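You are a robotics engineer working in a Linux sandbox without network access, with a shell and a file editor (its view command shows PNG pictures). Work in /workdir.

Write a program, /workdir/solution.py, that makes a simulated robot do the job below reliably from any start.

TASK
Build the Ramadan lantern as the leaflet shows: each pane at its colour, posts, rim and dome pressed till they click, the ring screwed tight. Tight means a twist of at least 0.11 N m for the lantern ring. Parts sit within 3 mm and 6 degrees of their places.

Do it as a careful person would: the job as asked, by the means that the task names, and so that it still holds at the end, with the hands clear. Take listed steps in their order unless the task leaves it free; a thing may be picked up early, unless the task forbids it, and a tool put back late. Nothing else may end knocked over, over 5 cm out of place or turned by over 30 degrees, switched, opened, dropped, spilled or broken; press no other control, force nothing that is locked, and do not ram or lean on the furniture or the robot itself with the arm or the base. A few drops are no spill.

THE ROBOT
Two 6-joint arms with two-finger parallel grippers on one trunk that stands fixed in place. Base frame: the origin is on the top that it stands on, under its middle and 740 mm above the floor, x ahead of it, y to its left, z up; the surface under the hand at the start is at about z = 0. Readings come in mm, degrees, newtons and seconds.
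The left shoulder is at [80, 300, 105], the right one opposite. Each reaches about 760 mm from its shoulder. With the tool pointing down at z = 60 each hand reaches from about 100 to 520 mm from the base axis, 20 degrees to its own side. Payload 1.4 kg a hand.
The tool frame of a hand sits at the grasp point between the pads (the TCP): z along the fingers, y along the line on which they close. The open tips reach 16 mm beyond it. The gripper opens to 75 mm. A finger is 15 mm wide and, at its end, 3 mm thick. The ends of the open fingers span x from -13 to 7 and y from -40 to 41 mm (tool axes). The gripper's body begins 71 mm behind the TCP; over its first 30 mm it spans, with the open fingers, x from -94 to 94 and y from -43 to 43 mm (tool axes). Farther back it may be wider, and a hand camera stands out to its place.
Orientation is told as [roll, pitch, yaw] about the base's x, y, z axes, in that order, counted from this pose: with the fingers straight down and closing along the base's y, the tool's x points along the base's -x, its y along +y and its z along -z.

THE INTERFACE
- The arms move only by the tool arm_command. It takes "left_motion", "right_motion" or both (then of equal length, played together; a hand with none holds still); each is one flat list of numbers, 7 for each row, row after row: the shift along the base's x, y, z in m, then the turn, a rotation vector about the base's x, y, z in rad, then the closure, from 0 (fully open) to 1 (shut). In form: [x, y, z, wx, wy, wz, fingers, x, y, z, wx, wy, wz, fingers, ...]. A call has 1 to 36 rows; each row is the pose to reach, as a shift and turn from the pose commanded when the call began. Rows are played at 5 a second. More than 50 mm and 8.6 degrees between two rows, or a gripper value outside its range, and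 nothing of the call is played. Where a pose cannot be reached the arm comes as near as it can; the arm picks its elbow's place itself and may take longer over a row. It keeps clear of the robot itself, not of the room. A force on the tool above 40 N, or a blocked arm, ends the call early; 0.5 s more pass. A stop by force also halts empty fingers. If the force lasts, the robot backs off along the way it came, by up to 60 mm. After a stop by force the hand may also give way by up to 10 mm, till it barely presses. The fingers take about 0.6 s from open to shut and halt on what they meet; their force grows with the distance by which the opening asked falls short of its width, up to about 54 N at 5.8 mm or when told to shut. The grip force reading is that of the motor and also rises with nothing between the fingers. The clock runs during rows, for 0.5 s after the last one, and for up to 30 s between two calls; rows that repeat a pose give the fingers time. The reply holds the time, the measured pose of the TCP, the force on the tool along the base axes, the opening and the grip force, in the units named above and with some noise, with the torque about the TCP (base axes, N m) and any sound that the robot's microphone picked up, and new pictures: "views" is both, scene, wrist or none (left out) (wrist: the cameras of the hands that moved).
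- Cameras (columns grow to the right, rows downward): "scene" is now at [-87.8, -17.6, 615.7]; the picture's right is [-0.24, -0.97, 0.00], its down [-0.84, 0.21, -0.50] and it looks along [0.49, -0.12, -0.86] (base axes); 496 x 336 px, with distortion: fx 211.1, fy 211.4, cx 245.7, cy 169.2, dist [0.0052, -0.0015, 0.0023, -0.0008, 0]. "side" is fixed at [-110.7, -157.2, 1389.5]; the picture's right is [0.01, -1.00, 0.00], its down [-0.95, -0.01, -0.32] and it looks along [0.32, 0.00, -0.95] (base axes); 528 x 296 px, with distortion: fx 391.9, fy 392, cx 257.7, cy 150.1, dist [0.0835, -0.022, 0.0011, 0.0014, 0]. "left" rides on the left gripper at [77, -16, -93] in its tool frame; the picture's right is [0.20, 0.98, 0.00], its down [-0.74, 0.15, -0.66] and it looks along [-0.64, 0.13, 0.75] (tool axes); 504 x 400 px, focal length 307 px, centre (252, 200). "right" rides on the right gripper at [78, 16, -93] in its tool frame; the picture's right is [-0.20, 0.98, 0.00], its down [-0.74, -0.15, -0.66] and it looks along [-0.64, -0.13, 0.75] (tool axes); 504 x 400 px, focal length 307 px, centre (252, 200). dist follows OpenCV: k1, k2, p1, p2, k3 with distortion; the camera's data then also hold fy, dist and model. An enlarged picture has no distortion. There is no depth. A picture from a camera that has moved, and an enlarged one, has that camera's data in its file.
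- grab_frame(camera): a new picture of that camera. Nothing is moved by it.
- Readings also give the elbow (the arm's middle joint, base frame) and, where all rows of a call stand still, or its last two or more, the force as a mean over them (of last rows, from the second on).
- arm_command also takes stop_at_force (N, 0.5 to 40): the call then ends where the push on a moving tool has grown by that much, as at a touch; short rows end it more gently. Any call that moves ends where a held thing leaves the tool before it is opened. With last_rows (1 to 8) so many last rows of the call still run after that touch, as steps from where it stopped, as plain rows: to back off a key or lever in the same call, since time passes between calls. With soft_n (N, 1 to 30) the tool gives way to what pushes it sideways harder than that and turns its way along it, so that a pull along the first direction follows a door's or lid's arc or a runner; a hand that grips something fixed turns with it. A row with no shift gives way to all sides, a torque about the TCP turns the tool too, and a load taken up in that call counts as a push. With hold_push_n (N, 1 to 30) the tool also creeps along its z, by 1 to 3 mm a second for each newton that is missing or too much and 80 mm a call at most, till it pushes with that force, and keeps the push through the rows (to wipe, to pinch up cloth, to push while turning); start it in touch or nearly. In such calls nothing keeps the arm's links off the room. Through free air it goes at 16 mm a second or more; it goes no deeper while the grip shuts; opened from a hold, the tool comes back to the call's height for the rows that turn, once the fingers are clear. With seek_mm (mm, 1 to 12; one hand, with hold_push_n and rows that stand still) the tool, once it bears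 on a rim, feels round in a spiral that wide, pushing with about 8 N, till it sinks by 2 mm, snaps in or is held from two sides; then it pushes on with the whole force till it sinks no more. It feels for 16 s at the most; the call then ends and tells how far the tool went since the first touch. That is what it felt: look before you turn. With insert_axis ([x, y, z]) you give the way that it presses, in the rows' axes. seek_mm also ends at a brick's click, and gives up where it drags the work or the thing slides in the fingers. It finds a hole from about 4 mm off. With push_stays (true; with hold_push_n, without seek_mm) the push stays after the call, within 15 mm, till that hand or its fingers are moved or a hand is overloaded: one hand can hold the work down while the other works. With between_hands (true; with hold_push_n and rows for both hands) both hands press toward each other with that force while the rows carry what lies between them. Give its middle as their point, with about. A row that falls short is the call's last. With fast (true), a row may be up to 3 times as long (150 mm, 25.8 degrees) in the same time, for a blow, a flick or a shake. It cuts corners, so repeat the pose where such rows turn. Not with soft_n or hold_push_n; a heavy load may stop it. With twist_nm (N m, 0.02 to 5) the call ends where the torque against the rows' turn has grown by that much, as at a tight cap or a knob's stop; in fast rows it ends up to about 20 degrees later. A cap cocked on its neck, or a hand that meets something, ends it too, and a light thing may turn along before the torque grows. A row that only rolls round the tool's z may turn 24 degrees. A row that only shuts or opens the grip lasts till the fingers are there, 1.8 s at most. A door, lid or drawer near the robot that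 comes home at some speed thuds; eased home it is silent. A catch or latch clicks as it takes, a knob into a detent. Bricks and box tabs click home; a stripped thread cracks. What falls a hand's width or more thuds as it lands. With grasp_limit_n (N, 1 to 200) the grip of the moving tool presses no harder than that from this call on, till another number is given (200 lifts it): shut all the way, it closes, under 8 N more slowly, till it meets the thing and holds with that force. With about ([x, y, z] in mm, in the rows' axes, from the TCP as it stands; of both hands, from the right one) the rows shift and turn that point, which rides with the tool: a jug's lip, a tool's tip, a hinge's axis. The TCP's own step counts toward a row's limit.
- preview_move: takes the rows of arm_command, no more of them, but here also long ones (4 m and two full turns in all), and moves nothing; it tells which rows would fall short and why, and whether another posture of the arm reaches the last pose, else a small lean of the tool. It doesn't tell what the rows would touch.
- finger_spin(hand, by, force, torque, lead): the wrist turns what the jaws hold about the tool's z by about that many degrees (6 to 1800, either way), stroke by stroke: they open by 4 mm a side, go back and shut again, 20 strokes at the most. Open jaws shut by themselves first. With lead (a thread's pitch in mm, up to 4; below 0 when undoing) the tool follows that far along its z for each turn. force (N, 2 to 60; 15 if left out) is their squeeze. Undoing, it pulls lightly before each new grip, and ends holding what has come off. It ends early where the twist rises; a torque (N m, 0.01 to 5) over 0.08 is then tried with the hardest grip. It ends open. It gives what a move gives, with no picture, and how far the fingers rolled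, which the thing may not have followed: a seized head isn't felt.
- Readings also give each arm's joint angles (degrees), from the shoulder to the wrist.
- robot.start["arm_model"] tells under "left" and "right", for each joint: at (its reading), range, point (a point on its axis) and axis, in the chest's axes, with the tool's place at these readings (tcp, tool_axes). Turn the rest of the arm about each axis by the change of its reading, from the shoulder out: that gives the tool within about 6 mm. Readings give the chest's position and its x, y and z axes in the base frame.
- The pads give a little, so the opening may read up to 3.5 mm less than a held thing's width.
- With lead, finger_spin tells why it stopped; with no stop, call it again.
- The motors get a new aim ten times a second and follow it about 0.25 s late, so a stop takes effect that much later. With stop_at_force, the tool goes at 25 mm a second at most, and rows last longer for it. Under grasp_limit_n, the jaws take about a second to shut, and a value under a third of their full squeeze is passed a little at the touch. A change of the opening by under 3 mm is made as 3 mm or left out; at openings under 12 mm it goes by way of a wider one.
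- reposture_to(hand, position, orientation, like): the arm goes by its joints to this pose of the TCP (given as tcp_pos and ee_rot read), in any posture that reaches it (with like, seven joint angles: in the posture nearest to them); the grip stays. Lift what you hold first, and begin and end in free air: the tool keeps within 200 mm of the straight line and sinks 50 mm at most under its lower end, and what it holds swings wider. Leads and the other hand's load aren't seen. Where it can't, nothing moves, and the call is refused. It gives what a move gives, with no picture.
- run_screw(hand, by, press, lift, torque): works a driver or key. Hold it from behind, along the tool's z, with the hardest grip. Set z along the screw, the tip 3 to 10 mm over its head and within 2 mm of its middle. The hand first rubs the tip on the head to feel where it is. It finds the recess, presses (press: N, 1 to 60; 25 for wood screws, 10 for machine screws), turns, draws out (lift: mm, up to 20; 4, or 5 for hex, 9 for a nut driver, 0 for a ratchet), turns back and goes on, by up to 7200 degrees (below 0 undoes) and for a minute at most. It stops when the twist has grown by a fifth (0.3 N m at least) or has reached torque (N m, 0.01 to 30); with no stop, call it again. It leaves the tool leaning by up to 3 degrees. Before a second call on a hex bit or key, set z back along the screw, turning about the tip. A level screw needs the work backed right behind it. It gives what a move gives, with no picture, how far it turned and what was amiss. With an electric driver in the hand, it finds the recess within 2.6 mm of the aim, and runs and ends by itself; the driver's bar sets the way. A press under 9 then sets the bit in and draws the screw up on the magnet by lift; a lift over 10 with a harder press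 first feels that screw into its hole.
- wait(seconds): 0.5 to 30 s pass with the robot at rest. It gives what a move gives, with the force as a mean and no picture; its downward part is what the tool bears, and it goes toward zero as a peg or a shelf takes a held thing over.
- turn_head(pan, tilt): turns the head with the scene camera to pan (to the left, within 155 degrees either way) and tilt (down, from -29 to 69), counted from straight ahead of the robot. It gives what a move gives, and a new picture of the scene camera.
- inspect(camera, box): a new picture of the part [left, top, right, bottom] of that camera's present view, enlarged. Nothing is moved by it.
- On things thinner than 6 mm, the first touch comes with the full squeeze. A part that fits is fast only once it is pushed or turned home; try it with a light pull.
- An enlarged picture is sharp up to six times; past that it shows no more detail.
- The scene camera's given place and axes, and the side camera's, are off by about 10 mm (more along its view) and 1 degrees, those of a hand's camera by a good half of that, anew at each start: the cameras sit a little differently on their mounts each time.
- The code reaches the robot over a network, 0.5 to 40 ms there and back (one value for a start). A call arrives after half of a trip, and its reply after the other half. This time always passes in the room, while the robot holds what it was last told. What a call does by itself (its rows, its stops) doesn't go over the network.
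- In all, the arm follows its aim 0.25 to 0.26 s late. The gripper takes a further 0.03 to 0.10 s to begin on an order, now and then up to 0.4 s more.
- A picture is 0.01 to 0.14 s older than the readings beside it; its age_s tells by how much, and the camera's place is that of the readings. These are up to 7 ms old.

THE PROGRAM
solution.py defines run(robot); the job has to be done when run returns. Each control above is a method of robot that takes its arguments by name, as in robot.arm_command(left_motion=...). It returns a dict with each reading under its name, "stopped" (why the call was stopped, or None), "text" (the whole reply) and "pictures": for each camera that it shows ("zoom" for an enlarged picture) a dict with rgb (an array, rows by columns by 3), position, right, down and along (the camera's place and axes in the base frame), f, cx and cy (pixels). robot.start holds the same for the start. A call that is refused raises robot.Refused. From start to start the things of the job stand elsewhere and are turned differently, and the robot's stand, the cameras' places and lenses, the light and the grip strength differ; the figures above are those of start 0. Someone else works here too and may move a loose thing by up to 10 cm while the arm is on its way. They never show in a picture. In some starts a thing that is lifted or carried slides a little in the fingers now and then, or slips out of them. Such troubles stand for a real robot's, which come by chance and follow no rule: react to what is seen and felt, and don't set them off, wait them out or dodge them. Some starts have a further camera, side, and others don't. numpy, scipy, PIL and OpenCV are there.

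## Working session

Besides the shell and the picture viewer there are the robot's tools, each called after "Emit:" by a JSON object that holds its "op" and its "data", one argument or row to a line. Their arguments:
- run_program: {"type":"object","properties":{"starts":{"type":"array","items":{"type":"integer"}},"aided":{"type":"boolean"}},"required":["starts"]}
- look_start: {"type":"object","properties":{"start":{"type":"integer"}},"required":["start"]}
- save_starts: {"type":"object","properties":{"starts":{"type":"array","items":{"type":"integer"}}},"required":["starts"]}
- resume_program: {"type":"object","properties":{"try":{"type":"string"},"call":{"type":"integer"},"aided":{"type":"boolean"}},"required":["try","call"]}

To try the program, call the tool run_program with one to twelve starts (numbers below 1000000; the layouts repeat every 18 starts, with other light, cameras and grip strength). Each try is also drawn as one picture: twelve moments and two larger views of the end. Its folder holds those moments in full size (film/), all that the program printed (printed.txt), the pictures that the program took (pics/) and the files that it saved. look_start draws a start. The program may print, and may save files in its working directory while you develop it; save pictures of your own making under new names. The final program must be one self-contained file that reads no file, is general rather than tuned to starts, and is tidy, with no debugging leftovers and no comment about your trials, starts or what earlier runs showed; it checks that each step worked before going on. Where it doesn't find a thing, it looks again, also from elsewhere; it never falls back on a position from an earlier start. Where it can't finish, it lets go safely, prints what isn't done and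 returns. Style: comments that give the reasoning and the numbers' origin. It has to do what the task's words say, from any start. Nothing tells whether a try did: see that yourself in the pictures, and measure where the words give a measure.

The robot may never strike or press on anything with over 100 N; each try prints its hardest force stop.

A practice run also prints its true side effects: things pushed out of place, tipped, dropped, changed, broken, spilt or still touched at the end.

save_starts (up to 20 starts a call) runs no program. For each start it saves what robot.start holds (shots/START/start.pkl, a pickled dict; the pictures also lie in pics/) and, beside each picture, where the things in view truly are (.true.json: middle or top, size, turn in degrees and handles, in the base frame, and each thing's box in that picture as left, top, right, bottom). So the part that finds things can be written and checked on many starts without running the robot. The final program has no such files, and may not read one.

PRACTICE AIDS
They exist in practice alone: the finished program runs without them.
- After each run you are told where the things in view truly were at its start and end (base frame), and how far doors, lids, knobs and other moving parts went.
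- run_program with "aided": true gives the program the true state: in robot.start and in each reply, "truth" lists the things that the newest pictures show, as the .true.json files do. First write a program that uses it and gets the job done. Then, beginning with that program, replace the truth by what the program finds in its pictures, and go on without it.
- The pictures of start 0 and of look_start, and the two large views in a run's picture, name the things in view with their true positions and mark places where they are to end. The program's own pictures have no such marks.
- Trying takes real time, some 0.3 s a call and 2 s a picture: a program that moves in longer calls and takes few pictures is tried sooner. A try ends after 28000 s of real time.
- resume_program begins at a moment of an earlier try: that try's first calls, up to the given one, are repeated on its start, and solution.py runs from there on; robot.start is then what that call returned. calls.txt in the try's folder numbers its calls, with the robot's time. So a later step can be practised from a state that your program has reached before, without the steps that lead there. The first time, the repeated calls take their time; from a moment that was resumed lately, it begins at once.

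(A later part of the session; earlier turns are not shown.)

```bash
cd /workdir && wc -l dev/*.py && cat b.sh && cat dev/main.py && cat dev/dbg.py | head -120
```

```text
   189 dev/arm.py
    69 dev/body.py
   203 dev/cell.py
    93 dev/dbg.py
    32 dev/dv.py
   232 dev/find.py
   164 dev/geo.py
    65 dev/kin.py
    10 dev/main.py
    55 dev/makers.py
    73 dev/parts.py
   181 dev/room.py
   354 dev/see.py
   235 dev/sim.py
   404 dev/skills.py
   624 dev/steps.py
    29 dev/t1.py
    40 dev/t10.py
    47 dev/t11.py
    16 dev/t12.py
    20 dev/t13.py
    18 dev/t14.py
    10 dev/t15.py
    15 dev/t16.py
    29 dev/t17.py
    25 dev/t18.py
    30 dev/t19.py
    33 dev/t2.py
    16 dev/t20.py
    14 dev/t21.py
    27 dev/t22.py
    19 dev/t3.py
    44 dev/t4.py
    24 dev/t5.py
    11 dev/t6.py
    26 dev/t7.py
    13 dev/t8.py
    28 dev/t9.py
    24 dev/tcom.py
    52 dev/x0.py
    34 dev/x1.py
  3627 total
#!/bin/sh
cd /workdir; ./build.sh geo.py see.py body.py parts.py room.py arm.py cell.py find.py skills.py steps.py dbg.py ${1:+$1.py}
def run(robot):
    cell = Cell(robot)
    furnish(cell)
    try:
        build(cell)
        print('The lantern is built.')
    except Trouble as trouble:
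        missing = [part.name for part in cell.parts if part.holder is not cell.base]
        print('Giving up: %s. Not done: %s.' % (trouble, ', '.join(missing + ['tightening the ring'])))
    clear_hands(cell)
# ---- dev only
import pickle, time, traceback, os, warnings; warnings.simplefilter("ignore")
np.set_printoptions(precision=2, suppress=True, linewidth=200)
DBG = dict(n=0, t0=time.time(), truth={}, time=0, calls=0, draw=True, stop=None, go_on=True)
def show(T): return np.r_[T[:3, 3], Rot.from_matrix(T[:3, :3]).as_euler('xyz', degrees=True)]
def fmt(a):
    if isinstance(a, tuple): a = np.array(a, float)
    if isinstance(a, np.ndarray): return ' '.join(str((show(a) if a.shape == (4, 4) else a).round(1 if a.size and np.abs(a).max() > 2 else 2)).split()).replace('[ ', '[').replace(' ]', ']').replace('. ', ' ')
    return '%.2f' % a if isinstance(a, float) else str(a)
def where(e): return ' < '.join('%s:%d' % (f.name, f.lineno) for f in traceback.extract_tb(e.__traceback__)[:0:-1][:7])
def drawn(v, items, blockers=()):
    im = np.clip(v.rgb[:, :, ::-1] * 1.25, 0, 255).astype(np.uint8).copy()
    for model, T, *bl in items:
        P, n, c = outline(v, model, T, bl[0] if bl else blockers)
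        if not len(P): continue
        uv = v.project(apply(T, P)); off, cl = find_edges(v, uv, n, c, 3); kk = v.f / max(60, np.median(v.depth(apply(T, P))))
        for p, o, k in zip(uv, off, cl):
            cv2.circle(im, tuple(np.round(p * 8).astype(int)), 6, (0, 255, 0) if k > 0.17 and abs(o) < max(1.2, .4 * kk) else (255, 0, 255), -1, cv2.LINE_AA, 3)
    return im
def note(*a, view=None, items=(), blockers=()):
    tag = ''
    if view is not None and DBG['draw']:
        DBG['n'] += 1; tag = '#%d@%d' % (DBG['n'], view.call)
        cv2.imwrite('v%03d.jpg' % DBG['n'], drawn(view, items, blockers), [cv2.IMWRITE_JPEG_QUALITY, 85])
    with open('log.txt', 'a') as f: print('c%d' % DBG['calls'], *map(fmt, a), tag, file=f)
_call = Cell.call
def _logged(self, control, **k):
    DBG['calls'] += 1
    t = time.time(); r = _call(self, control, **k); DBG[control] = DBG.get(control, 0) + time.time() - t; DBG['last'] = r if 'left_contact_force' in r else DBG.get('last'); DBG['time'] = r.get('time', DBG['time'])
    if r.get('truth'):
        with open('truth.txt', 'a') as f: print(DBG['calls'], [(t['name'], t.get('centre'), t.get('yaw'), t.get('size')) for t in (r['truth']['things'] if isinstance(r['truth'], dict) else r['truth'])], file=f)
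    if control == 'arm_command':
        with open('joints.txt', 'a') as f: print(DBG['calls'], *np.r_[self.left.joints, self.right.joints, self.left.width, self.right.width].round(1), file=f)
    extra = [l for l in r['text'].split('\n') if l and not l.startswith(('time', 'left_', 'right_', 'chest', 'head', 'right j', 'left j', 'stops so', 'hardest press'))]
    if control == 'arm_command' and (extra or r['stopped']) or r.get('heard'): note('  TEXT', extra)
    return r
Cell.call = _logged
_look = Cell.look
def _looked(self, *a, **k):
    v = _look(self, *a, **k); v.call = DBG['calls']; return v
Cell.look = _looked
def save_state(cell, name, kind='s'):
    plain = lambda o, keys: {k: getattr(o, k) for k in keys if hasattr(o, k)}
    ix = lambda t: cell.things.index(t) if t else None
    st = dict(calls=DBG['calls'], cell=dict(plain(cell, ('floor', 'head_error', 'marks', 'site', 'clicks') + ('sightings',) * (kind == 's')), lens={k: {**{a: b for a, b in v.items() if a != 'rgb'}, 'rgb': np.zeros(v['rgb'].shape[:2] + (0,))} for k, v in cell.lens.items()}),
              arms={h: dict(plain(a, ('errors', 'slack', 'lag', 'side', 'sag', 'free_sag', 'closure', 'grip', 'push', 'aim', 'mount', 'q', 'width', 'held_width', 'balked')), held=ix(a.held), across=bool(a.held) and a.manner is getattr(a.held, 'across', 0)) for h, a in cell.arms.items()},
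              things=[dict(plain(t, ('name', 'T', 'slack', 'seat', 'place', 'home', 'anchor', 'clicked')), holder=ix(t.holder), colours=[q.colour for q in t.model]) for t in cell.things],
              walls=[(w.name, w.points, w.T, w.slack) for w in cell.walls])
    pickle.dump(st, open(kind + '%04d_%s.pkl' % (DBG['calls'], name.replace(' ', '_')), 'wb'))
def load_state(cell, path):
    st = pickle.load(open(path, 'rb')); DBG['calls'] = st['calls']; cell.__dict__.update(st['cell'])
    cell.walls = [Thing(n, [Piece(None, P)], T, s) for n, P, T, s in st['walls']]
    for t, d in zip(cell.things, st['things']):
        colours = d.pop('colours'); t.__dict__.update(d); t.holder = None if d['holder'] is None else cell.things[d['holder']]
        if 'anchor' not in d: t.anchor = t.T
        if t is cell.base: t.model = base_model(colours[2::2])
        elif t.name.endswith('pane'): t.model = pane_model(colours[0])
        elif t.name == 'crown': t.model = crown_model(t.holder is None and not any(a['held'] == cell.things.index(t) for a in st['arms'].values()))
    for h, a in cell.arms.items():
        a.__dict__.update(st['arms'][h]); a.held = None if a.held is None else cell.things[a.held]; a.manner = a.held and (a.held.across if getattr(a, 'across', 0) else getattr(a.held, 'hold', 0))
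class Enough(BaseException): pass
_measure = measure
def measure(arm, part, search=0.0):
    save_state(arm.cell, '%s_%d_%d' % (arm.hand, arm.cell.things.index(part), search), 'm'); return _measure(arm, part, search)
_persist = persist
def persist(cell, thing, step, tries=5):
    top = not DBG.get('depth'); DBG['depth'] = DBG.get('depth', 0) + 1
    def guarded(cell, thing):
        save_state(cell, thing.name)
        try: return step(cell, thing)
        except Trouble: raise
        except Exception as e: note('CRASH', repr(e), where(e)); raise Trouble('CRASH ' + repr(e) + where(e))
    guarded.__name__ = getattr(step, '__name__', 'pull')
    try:
        if top and DBG['stop'] and thing.name.endswith(DBG['stop']): raise Enough
        return _persist(cell, thing, guarded, tries)
    except Trouble:
        if not (top and DBG['go_on'] and thing.name.endswith(('candle', 'pane'))): raise
        print('SKIPPED', thing.name); note('SKIPPED', thing.name); clear_hands(cell); cell.parts.remove(thing)
    finally: DBG['depth'] -= 1
def run(robot):
    import cProfile, pstats
    pr = cProfile.Profile(); cell = Cell(robot); furnish(cell); DBG['cell'] = cell
    try:
        try: pr.runcall(main, cell); print('BUILT'); note('BUILT')
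        except Trouble as e: print('GAVE UP', e); note('GAVE UP', e)
        except Enough: print('ENOUGH')
        save_state(cell, 'end'); clear_hands(cell)
    except Exception as e: print('CRASH', where(e), repr(e)); note('CRASH', repr(e), where(e))
    pstats.Stats(pr, stream=open('prof.txt', 'w')).sort_stats('cumtime').print_stats(45)
    print('real %.0f sim %.0f calls %d arm %.0f pics %.0f' % (time.time() - DBG['t0'], DBG['time'], DBG['calls'], DBG.get('arm_command', 0), DBG.get('inspect', 0)))
    if DBG['stop']: robot.turn_head(pan=150, tilt=-20)
def main(cell): build(cell)
```

```bash
cd /workdir && cat dev/skills.py
```

```text
# ---------------------------------------------------------------- taking a thing

class Hold:
    """Ways to take a thing: tool poses on it, what each costs, the opening to come with and its width there.

    bear is how far below the grasp to aim where the fingertips are to rest on a shoulder of the part, and
    lead is the length of the straight way up to the grasp."""

    def __init__(self, poses, costs, opening, width, bear=0.0, lead=40.0):
        self.poses, self.costs = poses.reshape(-1, 4, 4), np.broadcast_to(costs, poses.shape[:-2]).ravel()
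        self.opening, self.width, self.bear, self.lead = opening, width, bear, lead


def held_at(point, tilt, pad=(2, 0, 8)):
    """Tool poses that point along a part's x, tilted so far, and have this point of it on this spot of the pads."""
    return shifted(*point) @ ry(-np.asarray(tilt, float)) @ DOWN @ shifted(*-np.array(pad, float))


def on_axis(height, tilts, inset=4.0):
    """Grasps on a round part with the fingertips' low corners at about this height, and its axis so far in from them."""
    return held_at((0, 0, height + inset * np.tan(np.radians(tilts))), tilts, (7 - inset, 0, TIP))


def ease(arm, poses, opening, ignore):
    """How comfortably the empty arm takes each of these tool poses: joint range to spare plus room.

    Other things being equal, the wrist is best left unrolled, and the arm away from where it has balked."""
    postures = ik(arm.hand, poses)
    spare = arm.margin(postures)
    score = np.full(spare.shape, -np.inf)
    if np.any(spare > 2):
        room = clearance(arm, postures[spare > 2], opening, ignore, loaded=False, alone=True, enough=12.0)
        score[spare > 2] = np.where(room > 0, np.minimum(spare[spare > 2], 14) + room, -np.inf)
    balks = np.sum(np.linalg.norm(postures[..., None, :] - arm.balked, axis=-1) < 15, -1)
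    return score - 0.03 * np.abs(postures[..., 5]) - 10 * balks


def approach(T, distance):
    """The tool pose so far before a grasp: between straight up and straight back along the fingers."""
    away = np.asarray(Z - 0.6 * T[..., :3, 2])
    out = np.array(T)
    out[..., :3, 3] += distance * away / np.linalg.norm(away, axis=-1, keepdims=True)
    return out


def ease_at(arm, poses, opening, ignore, height=30.0):
    """The same for a whole visit to each of these grasps: coming up to it, and moving straight up or down there."""
    score = ease(arm, poses, opening, ignore)
    for others_too in (approach(poses, 40), shifted(z=height) @ poses):
        open_yet = np.isfinite(score)
        score[open_yet] = np.minimum(score[open_yet], ease(arm, others_too[open_yet], opening, ignore))
    return score


Grasp = collections.namedtuple('Grasp', 'score arm hold tool pose', defaults=[None] * 4)


def choose_grasp(arms, part, holds, goals, hover):
    """The way to take a part with which both taking it and setting it down at one of the goals (if any) are easiest.

    It names the arm (None if no grasp will do), the hold, the tool's pose on the part and the part's pose, turned to suit."""
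    best = Grasp(-np.inf)
    for arm, hold in itertools.product(arms, holds):
        score = ease_at(arm, (part.T @ part.alike)[:, None] @ hold.poses, hold.opening, [part]) - hold.costs
        usable = np.isfinite(score).any(0)
        if usable.any() and goals is not None:
            score[:, usable] += ease_at(arm, goals[:, None] @ hold.poses[usable], hold.opening, [part], hover).max(0)
        i, j = np.unravel_index(np.argmax(score), score.shape)
        if score[i, j] > best.score:
            best = Grasp(score[i, j], arm, hold, hold.poses[j], part.T @ part.alike[i])
    return best


def take(arm, part, hold, grasp, **doubt):
    """Come up to a part, looking at it on the way, and close on it."""
    # A part in a holder is held to its place but may lean; on the table it is the other way round.
    doubt = {'shift': (4, 4, 2), 'tilt': (2, 2, 3)} if part.holder else doubt
    note('grasp', part.name, arm.hand, grasp, ik(arm.hand, part.T @ grasp))
    arm.closure = 1 - hold.opening / FULL_OPENING
    arm.travel(approach(part.T @ grasp, hold.lead))
    if not see(arm, part, search=14, **doubt):
        raise Trouble('the %s is not where it was' % part.name)
    arm.line(approach(part.T @ grasp, 14))
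    see(arm, part, search=0, **doubt)
    if hold.bear:
        arm.settle(shifted(z=9) @ part.T @ grasp, (2, 0, TIP))
        arm.line(shifted(z=-hold.bear) @ part.T @ grasp, step=3, touching=True)
    else:
        arm.settle(part.T @ grasp, (2, 0, 8), 1.5, 2)
    off = sixes(inv(arm.T) @ part.T @ grasp)
    note('at grasp', off)
    arm.fingers(0)
    note('closed', arm.width, DBG['last'][arm.hand + '_gripper_force'])
    lean = math.degrees(math.asin(grasp[2, 1])) * part.round
    if not max(hold.width - 5.0, 1.0) < arm.width < hold.width + 2.5 + 0.3 * abs(lean):
        arm.fingers(hold.opening)
        arm.line(approach(arm.T, hold.lead))
        raise Trouble('the fingers missed the %s' % part.name)
    part.taken_from = (part.holder, part.seat)
    part.holder, part.seat, part.clicked, arm.manner = None, None, False, hold
    # The pads have centred the part between them and turned it flat against them.
    arm.hold(part, small(off * [1, 0, 1, 0, 1, 0]) @ inv(grasp))
    if abs(lean) > 1 and arm.other.station is PARKED:
        see_lean(arm)


def see_lean(arm):
    """Lift a round part that was taken askew, and see how far the pads have turned it flat."""
    part = arm.held
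    arm.line(shifted(z=8) @ arm.T)
    view, pads = arm.cell.look(arm.hand, apply(part.T, part.points), 22), arm.T @ shifted(2, 0, 8)
    flat = np.cross(part.T[:3, 2], unit(part.T[:3, 2] - pads[:3, 1] * (part.T[:3, 2] @ pads[:3, 1])))
    fits = [fit([view], part.model, pose(turn(share * flat), pads[:3, 3]) @ shifted(*-pads[:3, 3]) @ part.T,
                1.5, 2.5, 3, pads, others(arm.cell, part)) for share in (1.0, 0.66, 0.33, 0.0)]
    found = max(fits, key=lambda body: body.share * body.count)
    note('lean', [(round(b.share, 2), b.count) for b in fits], found.T, view=view, items=[(part.model, found.T)])
    part.T = found.T
    arm.hold(part, inv(arm.T) @ part.T)


def grab(cell, part, holds, goals, hover, arms=None):
    """Take and lift a part so that it can be set down at one of the goals. Returns the arm, or None if no grasp will do."""
    if cell.hand_with(part):
        return cell.hand_with(part)
    arms, whole = arms or cell.arms.values(), part.holder or part
    choice = choose_grasp(arms, part, holds, goals, hover)
    if whole is part or whole.slack:
        if not look_over(choice.arm or cell.nearest_arm(part), whole):
            raise Trouble('the %s is not where it was' % whole.name)
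        choice = choose_grasp(arms, part, holds, goals, hover)
    if choice.arm:
        part.T = choice.pose
        take(choice.arm, part, choice.hold, choice.tool)
        choice.arm.line(shifted(z=30) @ choice.arm.T)
        note('lifted', choice.arm.width)
    return choice.arm


def pass_on(giver, goals, hover):
    """Hold a part upright in the air, where the other hand takes it in the usual way. Returns that hand's arm."""
    def choice_at(posture):
        giver.station, giver.held, part.T = posture, None, fk(giver.hand, posture) @ giver.grip
        return choose_grasp([taker], part, [part.hold], goals, hover)

    part, taker, chance = giver.held, giver.other, np.random.default_rng(0)
    taker.park()
    poses = shifted(*chance.uniform((170, -250, 90), (400, 250, 240), (2000, 3)).T) @ rz(chance.uniform(0, 360, 2000))
    postures = ik(giver.hand, poses @ inv(giver.grip))
    postures = postures[giver.margin(postures) > 12]
    postures = postures[clearance(giver, postures) > 20][:40] if len(postures) else postures
    try:
        best = max(postures, key=lambda posture: choice_at(posture).score, default=None)
        if best is None or not choice_at(best).arm:
            raise Trouble('the %s cannot be passed to the other hand' % part.name)
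        giver.held = part
        giver.travel(best, parking=True)
        choice = choice_at(giver.joints)
        if not choice.arm:
            raise Trouble('the other hand cannot get at the %s' % part.name)
        part.T = choice.pose
        take(taker, part, choice.hold, choice.tool, shift=6, tilt=(3, 3, 3))
    finally:
        giver.station, giver.held = PARKED, None if taker.held else part
    giver.fingers(giver.width + 16)
    giver.line(giver.T @ shifted(z=-40))
    giver.park()
    return taker


def easiest(arm, goals, hover):
    """Of the poses that would all do for the held part, the one that the arm reaches best."""
    score = ease_at(arm, goals @ inv(arm.grip), arm.width + 10, [arm.held], hover)
    if np.isinf(score).all():
        raise Trouble('the %s cannot be brought to its place as it is held' % arm.held.name)
    return np.argmax(score)


def let_go(arm, gap=14.0, away=35.0):
    """Open the fingers by so much and draw them away."""
    part, arm.held = arm.held, None
    arm.fingers(min(arm.width + gap, FULL_OPENING))
    arm.line(approach(arm.T, away))
    return part


# ---------------------------------------------------------------- bringing a part into the lantern

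def lantern_body(cell, without=None):
    """The base with what is built into it. Panes and candle stand loosely, so nothing is measured by them."""
    model, parts = list(cell.base.model), [part for part in cell.parts_in(cell.base) if part is not without]
    for part in parts:
        for q in part.model:
            colour = 'gold' if q.colour == 'brass' else q.colour
            model.append(Piece(colour, q.points, q.normal, q.rough or colour in COLOURS + ('wax', 'white')).placed(part.seat))
    # Were each fit drawn to the last one, what the pictures leave open would drift from look to look.
    body = Body(model, level(cell.base.anchor), (3, 3, 2), (0.6, 0.6, 1.2), blockers=others(cell, cell.base, *parts))
    return body.begin_at(cell.base.T)


def facing(camera, target):
    return angle(target - camera[:3, 3], camera[:3, :3] @ (0, -0.2, 1)) < 25


def watch(arm, target):
    """See to it that a second camera has this spot in view, past the lantern and across the holding hand's own view.

    That is the head's or the other hand's where they are, if they will do; else the other hand goes to a better place."""
    cell, other = arm.cell, arm.other
    choices = np.vstack([other.joints, other.joints, viewpoints(other, target, (190, 330), 1200, 80, (15, 75), False)])
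    blockers = others(cell, arm.held) + arm_blockers(arm.hand, arm.joints, arm.width)
    spots, own = target + np.vstack([circle(7, 2, 6), circle(7, 18, 6)]), unit((target - cell.camera(arm.hand)[:3, 3])[:2])
    cameras = other.camera(choices)
    cameras[0] = cell.camera('scene')
    sight = target - cameras[:, :3, 3]
    sight /= np.linalg.norm(sight, axis=1, keepdims=True)
    score = np.abs(sight[:, 0] * own[1] - sight[:, 1] * own[0]) - np.abs(sight[:, 2] + 0.5) \
        - 0.003 * np.linalg.norm(choices - other.joints, axis=1) + 0.02 * arms_apart(other, choices, 40.0)
    score[:2] += 0.5, 0.3 if facing(cameras[1], target) else -9
    shortlist = np.union1d(np.argsort(-score)[:60], [0, 1])
    shown = np.array([1 - hidden(T[:3, 3], spots, blockers).mean() for T in cameras[shortlist]])
    for best in shortlist[np.argsort(-score[shortlist] - 2.5 * shown)[:3]]:
        note('watch', best, len(choices), sight[best], score[best], shown[list(shortlist).index(best)])
        with contextlib.suppress(Trouble):
            return best < 2 or other.travel(choices[best], parking=True)


def measure(arm, part, search=0.0):
    """See the part and the lantern in the same pictures, so that no error of the arm comes between them.

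    One camera tells little of a slide along its line of sight, so all three look. Returns the part's fit."""
    cell = arm.cell
    lantern = lantern_body(cell, part)
    around = apply(cell.base.T, np.vstack([q.points for q in lantern.model if not q.rough]))
    points = np.vstack([apply(part.T, part.points), around[around[:, 2] > part.T[2, 3] - 125]])
    near = cell.look(arm.hand, points, 8 + search)
    fit_together([(near, lantern, None)], 8)
    note('lantern', lantern.x[:3], np.degrees(lantern.x[3:]), lantern.share, lantern.count, np.trace(lantern.cov[:2, :2]))
    sure, views = lantern.good(0.3, 30), []
    if sure:
        cell.put(cell.base, lantern.T, np.trace(lantern.cov[:2, :2]) < 1.0)
    for name in ['scene'] + [arm.other.hand] * facing(cell.camera(arm.other.hand), points.mean(0)):
        far, seen = cell.look(name, points, 8 + search), lantern_body(cell, part)
        fit_together([(far, seen, None)], 8)
        note('  far', name, seen.x[:3], seen.share, seen.count)
        if seen.good(0.5, 50):
            views.append((far, seen.T))
    if not sure and not views:
        note('  ', view=near, items=[(lantern.model, lantern.T, lantern.blockers)])
        raise Trouble('the lantern is not where it was')
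    # A part that has slid in the fingers may also have swung about the pads.
    tries, pads, loose = [], arm.T @ shifted(2, 0, 8), 2.0 if search else 1.0
    swings = sorted([0] + [side * a for a in (3, 6, 9, 13, 18, 24, 31) for side in (-1, 1) if a <= 6 + 2 * search], key=abs)
    for swing in swings if part is arm.held else (0,):
        lantern = lantern_body(cell, part)
        if part is arm.held:
            body = Body(part.model, pads @ ry(swing) @ inv(pads) @ part.T, loose * np.array([1.3, 0.4, 1.3]),
                        loose * np.array([0.5, 1.3, 0.5]), pads, others(cell, part))
        else:
            body = Body(part.model, part.T, (loose, loose, 3), (1.5, 1.5, 6), blockers=others(cell, part))
        sights = [(near, lantern, None), (near, body, None)]
        for far, seen in views:     # the other cameras' places are fitted too, as far as what they see tells them
            mount = Body(lantern.model, lantern.T, 4, 0.8).begin_at(lantern.T @ inv(seen) @ lantern.T)
            sights += [(far, lantern, mount), (far, body, mount)]
        fit_together(sights, search)
        tries.append((body, lantern))
        body.sights = sights  # DBG
        note('held', swing, body.x[:3], np.degrees(body.x[3:]), body.share, body.count, 'rel', inv(lantern.T) @ body.T)
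        if body.good(0.78):
            break
    body, lantern = max(tries, key=lambda pair: pair[0].share * pair[0].count)
    views = [v for v, _, m in body.sights[2::2] if not v.place(m.motion @ v.T)]  # DBG
    cell.put(cell.base, lantern.T, False)
    for v in [near] + views: note('  ', view=v, items=[(part.model, body.T, others(cell, part)), (lantern.model, lantern.T, lantern.blockers)])
    if body.good(0.3) and part is arm.held:
        part.T, arm.grip = body.T, inv(arm.T) @ body.T
    return body


def tool_for(arm, place):
    """The tool pose that has the held part at this pose on the base."""
    return arm.cell.base.T @ place @ inv(arm.grip)


def offset(arm, place):
    """Shift (mm) and turn (degrees) of the held part from this pose on the base."""
    return sixes(inv(arm.cell.base.T @ place) @ arm.T @ arm.grip)


def see_held(arm, search=0.0):
    """Measure how the held part lies over the lantern; where that is unclear, search farther for it."""
    if not measure(arm, arm.held, search).good(0.55) and not measure(arm, arm.held, search + 7).good(0.4):
        raise Trouble('the %s is not seen in the hand' % arm.held.name)


def bring(arm, place):
    """Carry the held part to this pose on the base, and see how it lies in the hand."""
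    cell = arm.cell
    cell.put(cell.base, level(cell.base.anchor))
    arm.travel(tool_for(arm, place))
    watch(arm, apply(cell.base.T @ place, (0, 0, 0)))
    see_held(arm, 6)


def hover(arm, place, point=(0, 0, 0)):
    """Bring this point of the held part to where it is at this pose on the base, going by fresh pictures."""
    arm.line(tool_for(arm, place))
    for _ in range(3):
        see_held(arm)
        miss = norm(apply(arm.held.T, point) - apply(arm.cell.base.T @ place, point))
        arm.settle(tool_for(arm, place), apply(arm.grip, point), tries=2)
        note('hover', miss, offset(arm, place))
        if miss < 3.0:
            break


# Where to try next (mm) when a part bears on the edge of its opening.
NUDGES = [(0, 0), (0, 0)] + [tuple(p[:2]) for p in circle(2.5, 0, 3)]


def pecks(arm, entry, point=(0, 0, 0), depth=4.5, likely=1.5):
    """Lower the held part into an opening, which it meets at the pose entry; where it bears, rub it round lightly.

    Yields each time that the part seems to have sunk in by likely mm, and goes on trying for as long as it is
    asked to. The pictures tell heights to about 3 mm only, so it is for the caller to find out."""
    def sunk():
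        return (apply(arm.cell.base.T @ entry, point) - apply(arm.held.T, point))[2]

    for nudge in NUDGES:
        there = shifted(*nudge) @ entry
        hover(arm, shifted(z=3) @ there, point)
        for radius in (0, 1.6, 3.2):
            way = [*circle(radius, -depth, 8), (radius, 0, -depth)] * (radius > 0) + [(0, 0, -depth)]
            arm.line(*[tool_for(arm, shifted(*p) @ there) for p in way], step=2, touching=True)
            note('rub' if radius else 'peck', radius or nudge, sunk(), offset(arm, entry), arm.force)
            if (reached := sunk()) > likely:
                yield
            if reached > likely + 2 or sunk() > depth + 1:
                break
        arm.line(shifted(z=max(4 + sunk(), 2)) @ arm.T, step=3, touching=True)
    raise Trouble('the %s finds no way into its place' % arm.held.name)


def downward(arm, force, point=(0, 0, 0)):
    """The joint torques that push this point of the held part, or of the empty tool, straight down with so many newtons."""
    return arm.torques(np.r_[-force * Z, 0, 0, 0], apply(arm.grip, point) if arm.held else point)


def press(arm, seat, forces, point=(0, 0, 0)):
    """Press the held part straight down at this point of it, harder and harder, until it clicks.

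    With nothing under it the soft arm would dive by 2 to 4 mm for each newton. So the first push is light,
    and before a hard one the part has to be seen over its seat."""
    def seated():
        off = offset(arm, seat)
        return norm(off[:2]) < 5 and -4 < off[2] < 5.6

    for force in (4, *forces):
        if force > 14 or force > 4 and not seated():        # the hand may have slid while the part has stayed
            measure(arm, arm.held)
        if force > 4 and not seated():
            break
        arm.line(shifted(z=-max(offset(arm, seat)[2], 0) - 1) @ arm.T, step=1, push=downward(arm, force, point), touching=True)
        note('press', force, arm.held.clicked, offset(arm, seat), arm.force, arm.width)
        if arm.held.clicked:
            break
    # Some push is left on, or the arm's spring-back might pull the part off again.
    arm.relax(push=downward(arm, 2.5 * (offset(arm, seat)[2] > -8), point))
    return arm.held.clicked


def lower(arm, seat, beyond):
    """Let a loosely fitting part down to its seat; the command goes so far beyond it. Tells whether it got there."""
    arm.line(tool_for(arm, shifted(z=-beyond) @ seat), step=2, touching=True)
    note('lowered', offset(arm, seat), arm.force)
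    return offset(arm, seat)[2] < 5.5


def check_seat(arm, part, search=0.0):
    """See whether a part that is not held sits at the seat that it was brought to, and note that or where else it is.

    Tells whether it was seen."""
    cell, seat = arm.cell, part.seat
    part.holder, part.T = None, cell.base.T @ seat
    found = measure(arm, part, search)
    off = sixes(inv(cell.base.T @ seat) @ found.T)
    note('LEFT', part.name, off, found.share, found.count)
    if found.good(0.3) and norm(off[:3] * (1, 1, 0.7)) < 4.5 and norm(off[3:5]) < 6 and (part.clicked or not part.clicks):
        cell.set_in(part, cell.base, seat)
    elif found.good(0.5):
        part.T = found.T
    return found.good(0.5) or part.holder is cell.base


def confirm(arm, part):
    check_seat(arm, part)
    if part.holder is None:
        raise Trouble('the %s %s' % (part.name, 'has not clicked' if part.clicks and not part.clicked else 'is not seen in its place'))


def leave(arm, gap):
    """Let go of the part and see that it sits in its place."""
    confirm(arm, let_go(arm, gap))
```

```bash
cd /workdir && sed -n 1,330p dev/steps.py
```

```text
# ---------------------------------------------------------------- making room, and putting things right

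def free_hands(cell):
    """Take any push off, let go of what is better not lifted, and get out of tight places."""
    for arm in cell.arms.values():
        part = arm.held
        if arm.push.any() and not (part and part.clicked):
            arm.relax()
        if part and (arm.width < 0.4 * arm.held_width or part not in cell.parts or part.clicked):
            let_go(arm, 12)
        elif clearance(arm, arm.joints)[0] < 8 or part and part.T[2, 3] < 15:
            with contextlib.suppress(Trouble):
                arm.line(shifted(z=25) @ arm.T if part else approach(arm.T, 30))


def recover(cell, thing):
    """After a failed step, get the hands clear and find out where the thing is."""
    def over(holder, seat):
        return seat is not None and holder is not None and norm((thing.T - holder.T @ seat)[:2, 3]) < 25

    free_hands(cell)
    if cell.hand_with(thing) or thing.holder is cell.base:
        return
    if thing.T is not None:
        arm = cell.nearest_arm(thing)
        if thing.taken_from[0] in cell.racks and over(*thing.taken_from):       # it may have dropped back
            cell.set_in(thing, *thing.taken_from)
        if thing.holder:
            if not look_over(arm, thing.holder):
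                locate(cell, thing.holder)
            if look_over(arm, thing):
                return
        elif over(cell.base, thing.seat):
            check_base(cell)
            thing.T = cell.base.T @ thing.seat
            if turn_to(arm, apply(thing.T, thing.middle), (170, 260), [thing]) and check_seat(arm, thing, 6):
                return
        elif abs(apply(thing.T, thing.points)[:, 2].min()) < 8 and look_over(arm, thing):
            return
    locate(cell, thing)


def has_gone(cell, thing):
    """Whether the head has a good sight of the thing's place, and the thing is not there."""
    found = glance(cell, 'scene', thing, shift=(6, 6, 3))
    return found.shown > 30 and found.share < 0.3 or found.good(0.6) and norm((found.T - thing.T)[:3, 3]) > 10


def check_base(cell):
    if has_gone(cell, cell.base):
        locate(cell, cell.base)


def check_table(cell):
    """Someone else works here too: find anew whatever is no longer at its place on the table."""
    for thing in [cell.base] + cell.parts:
        if thing.holder is None and not cell.hand_with(thing) \
                and (thing.T is None or apply(thing.T, thing.points)[:, 2].min() < 8 and has_gone(cell, thing)):
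            locate(cell, thing)


def persist(cell, thing, step, tries=5):
    """Do a step with a thing; after each failure, take stock and begin it again."""
    for attempt in range(tries):
        try:
            note('=====', getattr(step, '__name__', 'pull'), thing.name, attempt, DBG['time'])
            if attempt:
                recover(cell, thing)
            return step(cell, thing)
        except Trouble as trouble:
            print('%s: %s' % (thing.name, trouble))
            note('TROUBLE', thing.name, trouble, where(trouble))
    raise Trouble('no success with the %s in %d tries' % (thing.name, tries))


def in_the_way(cell, site, spots, radius):
    """Whether things of this radius at these spots would stop the base on its way to the site, or crowd it there."""
    gaps = cdist(np.atleast_2d(spots)[:, :2], np.linspace(cell.base.T[:2, 3], site[:2], 12))
    # 160 mm leave the gripper's body room beside the finished lantern.
    return (gaps.min(1) < np.minimum(cell.base.radius + radius + 10, gaps[:, 0] - 1)) | (gaps[:, -1] < 160)


def free_spots(cell, part, arm, count):
    """Spots on the table, some way apart, that have room for the part and suit this arm."""
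    spots = block(np.arange(160, 420, 15), np.arange(-560, 440, 15), (0,))
    room = table_gaps(cell, spots, [part], part.radius + 70) - part.radius
    cost = np.abs(np.linalg.norm(spots - arm.shoulder, axis=1) - 250) + 0.3 * cdist(spots, part.T[None, :3, 3])[:, 0] - 2 * room
    cost[(room < 15) | in_the_way(cell, cell.site[:3, 3], spots, part.radius + 10)] = np.inf
    chosen = []
    while len(chosen) < count and np.isfinite(cost.min()):
        chosen.append(spots[np.argmin(cost)])
        cost[np.linalg.norm(spots - chosen[-1], axis=1) < 50] = np.inf
    return np.reshape(chosen, (-1, 3))


def put_down(arm, T):
    """Set the held part on the table in this pose."""
    arm.travel(shifted(z=25) @ T @ inv(arm.grip))
    arm.line(shifted(z=5) @ T @ inv(arm.grip))
    arm.line(shifted(z=-4) @ T @ inv(arm.grip), step=2, touching=True)
    let_go(arm).T = T


def shift(cell, part, arms=None):
    """Move a part to a free spot, turned so that one of these arms can easily take it. Tells whether any grasp would do."""
    goals, (hold, rest) = [], (part.across, part.rests[-1]) if part.fallen else (part.hold, part.rests[0])
    for arm in arms or cell.arms.values():
        poses = (shifted(*free_spots(cell, part, arm, 5).T)[:, None] @ rz(np.arange(0, 360, 30)) @ rest).reshape(-1, 4, 4)
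        score = ease_at(arm, poses[:, None] @ hold.poses, hold.opening, [part]).max(1)
        goals += list(poses[score > score.max(initial=-np.inf) - 4])
    if not goals:
        raise Trouble('there is no free spot for the %s' % part.name)
    goals = np.array(goals)
    arm = grab(cell, part, [part.hold] + part.spare, goals, 25)
    if arm:
        put_down(arm, goals[easiest(arm, goals, 25)])
        if not see(arm, part):
            raise Trouble('the %s is not where it was set down' % part.name)
    return arm is not None


def slide(cell, thing, hold, goal, force):
    """Pinch a thing that is too big to lift, and drag it over the table to the goal.

    It takes about so many newtons, which the arm is asked for beforehand; later it is asked for what it took."""
    own = [thing] + cell.parts_in(thing)
    scores = np.array([np.minimum(ease_at(arm, thing.T @ hold.poses, hold.opening, [thing]),
                                  ease_at(arm, goal @ hold.poses, hold.opening, own)) - hold.costs for arm in cell.arms.values()])
    if np.isinf(scores.max()):
        raise Trouble('no hand can drag the %s' % thing.name)
    i, k = np.unravel_index(np.argmax(scores), scores.shape)
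    arm, moment = list(cell.arms.values())[i], 0.0
    note('slide', thing.name, arm.hand, scores.max(), thing.T, goal)
    arm.other.park()
    if not look_over(arm, thing):
        raise Trouble('the %s is not where it was' % thing.name)
    take(arm, thing, hold, hold.poses[k])
    try:
        for _ in range(10):
            way, spin = (goal[:3, 3] - thing.T[:3, 3]) * (1, 1, 0), wrap(heading(goal[:, 0]) - heading(thing.T[:, 0]))
            left, centre = max(norm(way), 2 * abs(spin)), arm.grip[:3, 3]
            note('drag', thing.T, left, force, moment, arm.width, arm.force)
            if left < 8:
                break
            share = min(1.0, 30 / left)
            there = shifted(*thing.T[:2, 3] + share * way[:2]) @ rz(heading(thing.T[:, 0]) + share * spin)
            arm.line(there @ inv(arm.grip), push=arm.torques(np.r_[force * way / left, 0, 0, moment], centre), touching=True)
            wrench = arm.wrench(centre)
            force, moment = np.clip(wrench[:3] @ unit(way), 1, 14), np.clip(wrench[5], -0.7, 0.7)
        arm.relax()
    finally:
        let_go(arm, 12, hold.lead)
        cell.put(thing, level(thing.T))
    if not see(arm, thing, search=25):
        raise Trouble('the %s is not where it was dragged' % thing.name)


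def best_pull(cell, rack, parts):
    """Where the rack lets these parts be taken most easily. It stays within 40 mm of its place, where 50 are allowed."""
    def gap(T):
        edges = np.vstack([np.linspace(*corners, 12) for corners in rack.points[::2].reshape(2, 2, 3)])
        return table_gaps(cell, apply(T, edges), [rack] + cell.parts_in(rack), 5.0).min()

    def merit(T):
        cell.put(rack, T)
        scores = [choose_grasp(cell.arms.values(), part, [part.hold] + part.spare * (part.holder is None), None, 0).score
                  for part in parts]
        away = norm((T - rack.home)[:2, 3])
        note('pull', sixes(inv(rack.home) @ T), np.array(scores))
        return np.clip(scores, -60, 15).sum() - 0.3 * away - 500 * (away > 46) + 5 * (T is start)

    start, yaws = rack.T, (0, -12, 12) if rack is cell.racks[0] else (0,)       # a post turns in its hole, a pane does not
    goals = [rack.home @ rz(bend) @ shifted(distance) @ rz(yaw - bend)
             for distance, bend, yaw in itertools.product((24, 32, 40), range(0, 360, 30), yaws)]
    goal = max([start] + [T for T in goals if gap(T) > min(gap(start), 3)], key=merit)
    cell.put(rack, start)
    return None if goal is start else goal


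def pull_rack(cell, rack, parts):
    """Pull a rack, if that helps much in taking these parts from it or from beside it."""
    if not look_over(cell.nearest_arm(rack), rack):
        raise Trouble('the %s is not where it was' % rack.name)
    rack.home = rack.T if rack.home is None else rack.home
    while cell.parts_in(rack) and (goal := best_pull(cell, rack, parts)) is not None:
        # The handle is a pane or post near the rack's middle, taken low, so that the rack neither turns nor tips.
        handle = min(cell.parts_in(rack), key=lambda p: abs(p.seat[1, 3]))
        length, width, _ = np.ptp(handle.points, axis=0)
        poses = handle.seat @ rz([0, 180])[:, None] @ held_at((-0.2 * length, 0, 42), [35, 42, 50])
        slide(cell, rack, Hold(poses, 0.0, width + 12, width, lead=80), goal, 1.5)
        if norm((rack.T - rack.home)[:2, 3]) < 46:
            break


def make_room(cell, part):
    """No grasp fits round a part, so move its nearest neighbour."""
    def gap(thing):
        return box_gap(apply(inv(thing.T), part.T[None, :3, 3]).T, thing.points)[0]

    neighbour = min((t for t in cell.racks + cell.parts if t is not part and t.holder is None and t.T is not None), key=gap)
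    if gap(neighbour) > 110:
        raise Trouble('no hand can take the %s' % part.name)
    persist(cell, neighbour, functools.partial(pull_rack, parts=[part]) if neighbour in cell.racks else shift, 2)


# ---------------------------------------------------------------- the steps of the leaflet

def choose_site(cell):
    """Where the base is to stand: near enough to the left arm for all six slots, and to the right for the top parts.

    From 320 and 380 mm on, the arms have to lean more and more. The panes' racks are on the left, so a
    corner of the base is to point at that shoulder: then each slot takes a pane with a moderate roll of the wrist."""
    base, sites = cell.base, block(np.arange(190, 271, 10), np.arange(-30, 71, 10), (0,))
    sites = np.vstack([sites, base.T[:3, 3] * (1, 1, 0)])
    left, right, drag = cdist([cell.left.shoulder, cell.right.shoulder, sites[-1]], sites)
    loose = [part for part in cell.parts if part.holder is None]
    cost = np.maximum(left - 320, 0) / 10 + np.maximum(right - 380, 0) / 10 + 0.01 * drag \
        + np.maximum(150 - table_gaps(cell, sites, [base] + loose, 150.0), 0) / 10 + np.maximum(190 - sites[:, 0], 0) \
        + [3 * sum(in_the_way(cell, site, part.T[:3, 3], part.radius)[0] for part in loose) for site in sites]
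    site, yaw = sites[np.argmin(cost)], heading(base.T[:, 0])
    return shifted(*site) @ rz(yaw + wrap(heading(site - cell.left.shoulder) - yaw, 60))


def set_base(cell, base):
    def off_site():
        off = sixes(inv(cell.site) @ base.T)
        return norm(off[:2]) > 14 or abs(off[5]) > 8

    check_table(cell)
    cell.site = choose_site(cell)
    note('site', cell.site, base.T)
    for part in cell.parts:
        if part.holder is None and in_the_way(cell, cell.site[:3, 3], part.T[:3, 3], part.radius)[0]:
            if not persist(cell, part, shift):
                raise Trouble('the %s cannot be moved out of the way' % part.name)
    if off_site():
        # One finger goes into the candle's well, the other outside a flat of the base.
        poses = base.alike[:, None] @ held_at((0, (WELL_SIDE + BASE_SIDE) / 2, BASE_TOP - 8), [0, 8], (0, 0, TIP))
        slide(cell, base, Hold(poses, 0.0, 66, 52.5), cell.site, 5.0)
        if off_site():
            raise Trouble('the base has not come to its site')
    if cdist(np.array(cell.marks)[:, :2], base.T[None, :2, 3]).min() > 30:
        calibrate(cell, base, 3)        # the arms' errors matter most where the lantern is built


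def fetch(cell, part, hover, turns=None):
    """Take a part for the lantern, if need be after setting it down afresh. Returns the arm and the seat, turned to suit it."""
    seats = part.place @ (part.alike if turns is None else turns)
    goals, givers = cell.base.T @ seats, None
    for _ in range(4):
        if part.fallen:
            givers = [arm.other for arm in cell.arms.values()
                      if np.isfinite(ease_at(arm, goals[:, None] @ part.hold.poses, part.hold.opening, [part], hover)).any()]
            arm = grab(cell, part, [part.across], None, 0, givers)
        else:
            arm = grab(cell, part, [part.hold], goals, hover)
        if arm:
            arm = pass_on(arm, goals, hover) if arm.manner is part.across else arm
            part.seat = seats[easiest(arm, goals, hover)]
            return arm, part.seat
        if part.holder or not shift(cell, part, givers):
            make_room(cell, part)
    raise Trouble('no hand can take the %s for the lantern' % part.name)


def set_candle(cell, candle):
    arm, seat = fetch(cell, candle, 35)
    bring(arm, shifted(z=35) @ seat)
    any(lower(arm, seat, 4) for _ in pecks(arm, shifted(z=BASE_TOP - WELL_FLOOR) @ seat))
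    leave(arm, 19)


def set_pane(cell, pane):
    """A pane goes in corner first, slides to the slot's end and then stands up, which needs no exact heading."""
    def slanted(along, height, slant=6.0):
        return seat @ shifted(21 + along, 0, height) @ ry(slant) @ shifted(-21)

    arm, seat = fetch(cell, pane, 30)
    top = BASE_TOP - WELL_FLOOR
    bring(arm, shifted(z=32) @ seat)
    for _ in pecks(arm, slanted(-3, top - 0.5), (21, 0, 0), likely=0.3):
        way = slanted(4, top - 4.5), slanted(4, top - 4.5, 0), slanted(0, top - 11, 0)
        arm.line(*[tool_for(arm, T) for T in way], step=2, touching=True)
        note('stood', offset(arm, seat), arm.force)
        if offset(arm, seat)[2] < top - 5.5 and lower(arm, seat, 3):
            break
    leave(arm, 11)


def set_post(cell, post):
    rack = cell.racks[1]
    if len(cell.parts_in(rack)) == 6:       # beside the leaflet or a wall, a post might be had only with a badly tilted hand
        with contextlib.suppress(Trouble):
            persist(cell, rack, functools.partial(pull_rack, parts=cell.parts_in(rack)), 2)
    arm, seat = fetch(cell, post, 15)
    bring(arm, shifted(*14 * unit(seat[:2, 3]), 15) @ seat)
    any(press(arm, seat, (12, 18, 25)) for _ in pecks(arm, shifted(z=PIN_TOP - BASE_TOP) @ seat))
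    leave(arm, 9)


def press_collar(cell, rim):
    """Press on two opposite corners of the rim's collar with the open fingers, which loads all six pins alike."""
    tilts, fingertips = np.array([10, 20, 30, 40]), (4, 0, TIP)
    poses = ((rim.seat @ rim.alike)[:, None] @ rz(90) @ held_at((0, 0, COLLAR_TOP), tilts, fingertips))
    scores = np.array([ease_at(arm, cell.base.T @ poses, FULL_OPENING, [rim], 15) - 0.4 * tilts for arm in cell.arms.values()])
    if np.isinf(scores.max()):
        raise Trouble('no hand can press the rim')
    i, j, k = np.unravel_index(np.argmax(scores), scores.shape)
    arm, on_base = list(cell.arms.values())[i], poses[j, k]
    arm.closure = 0.0
    arm.travel(approach(cell.base.T @ on_base, 25))
    watch(arm, apply(rim.T, rim.middle))
    for height in (10, 4):
        measure(arm, rim)
        arm.settle(shifted(z=height) @ cell.base.T @ on_base, fingertips)
    goal = cell.base.T @ on_base
    arm.line(shifted(z=-3) @ goal, step=2, touching=True)
    for force in (4, 12, 19, 25, 30, 34):       # the robot gives up at 40 N, and presses up to 3 N harder than asked
        arm.line(shifted(z=-1.5) @ arm.T, step=0.8, push=downward(arm, force, fingertips), touching=True)
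        sunk = (apply(goal, fingertips) - apply(arm.T, fingertips))[2]
        note('collar', force, rim.clicked, sixes(inv(goal) @ arm.T), sunk, arm.force, arm.width)
        if rim.clicked or sunk > 6 + 0.3 * force:       # the joints' flex alone makes it seem to sink 0.3 mm a newton
            break
    arm.relax()
    arm.line(approach(arm.T, 35))
    return arm


def set_rim(cell, rim):
    """The rim is held at one side, so it is only laid on the pins with that grip."""
```

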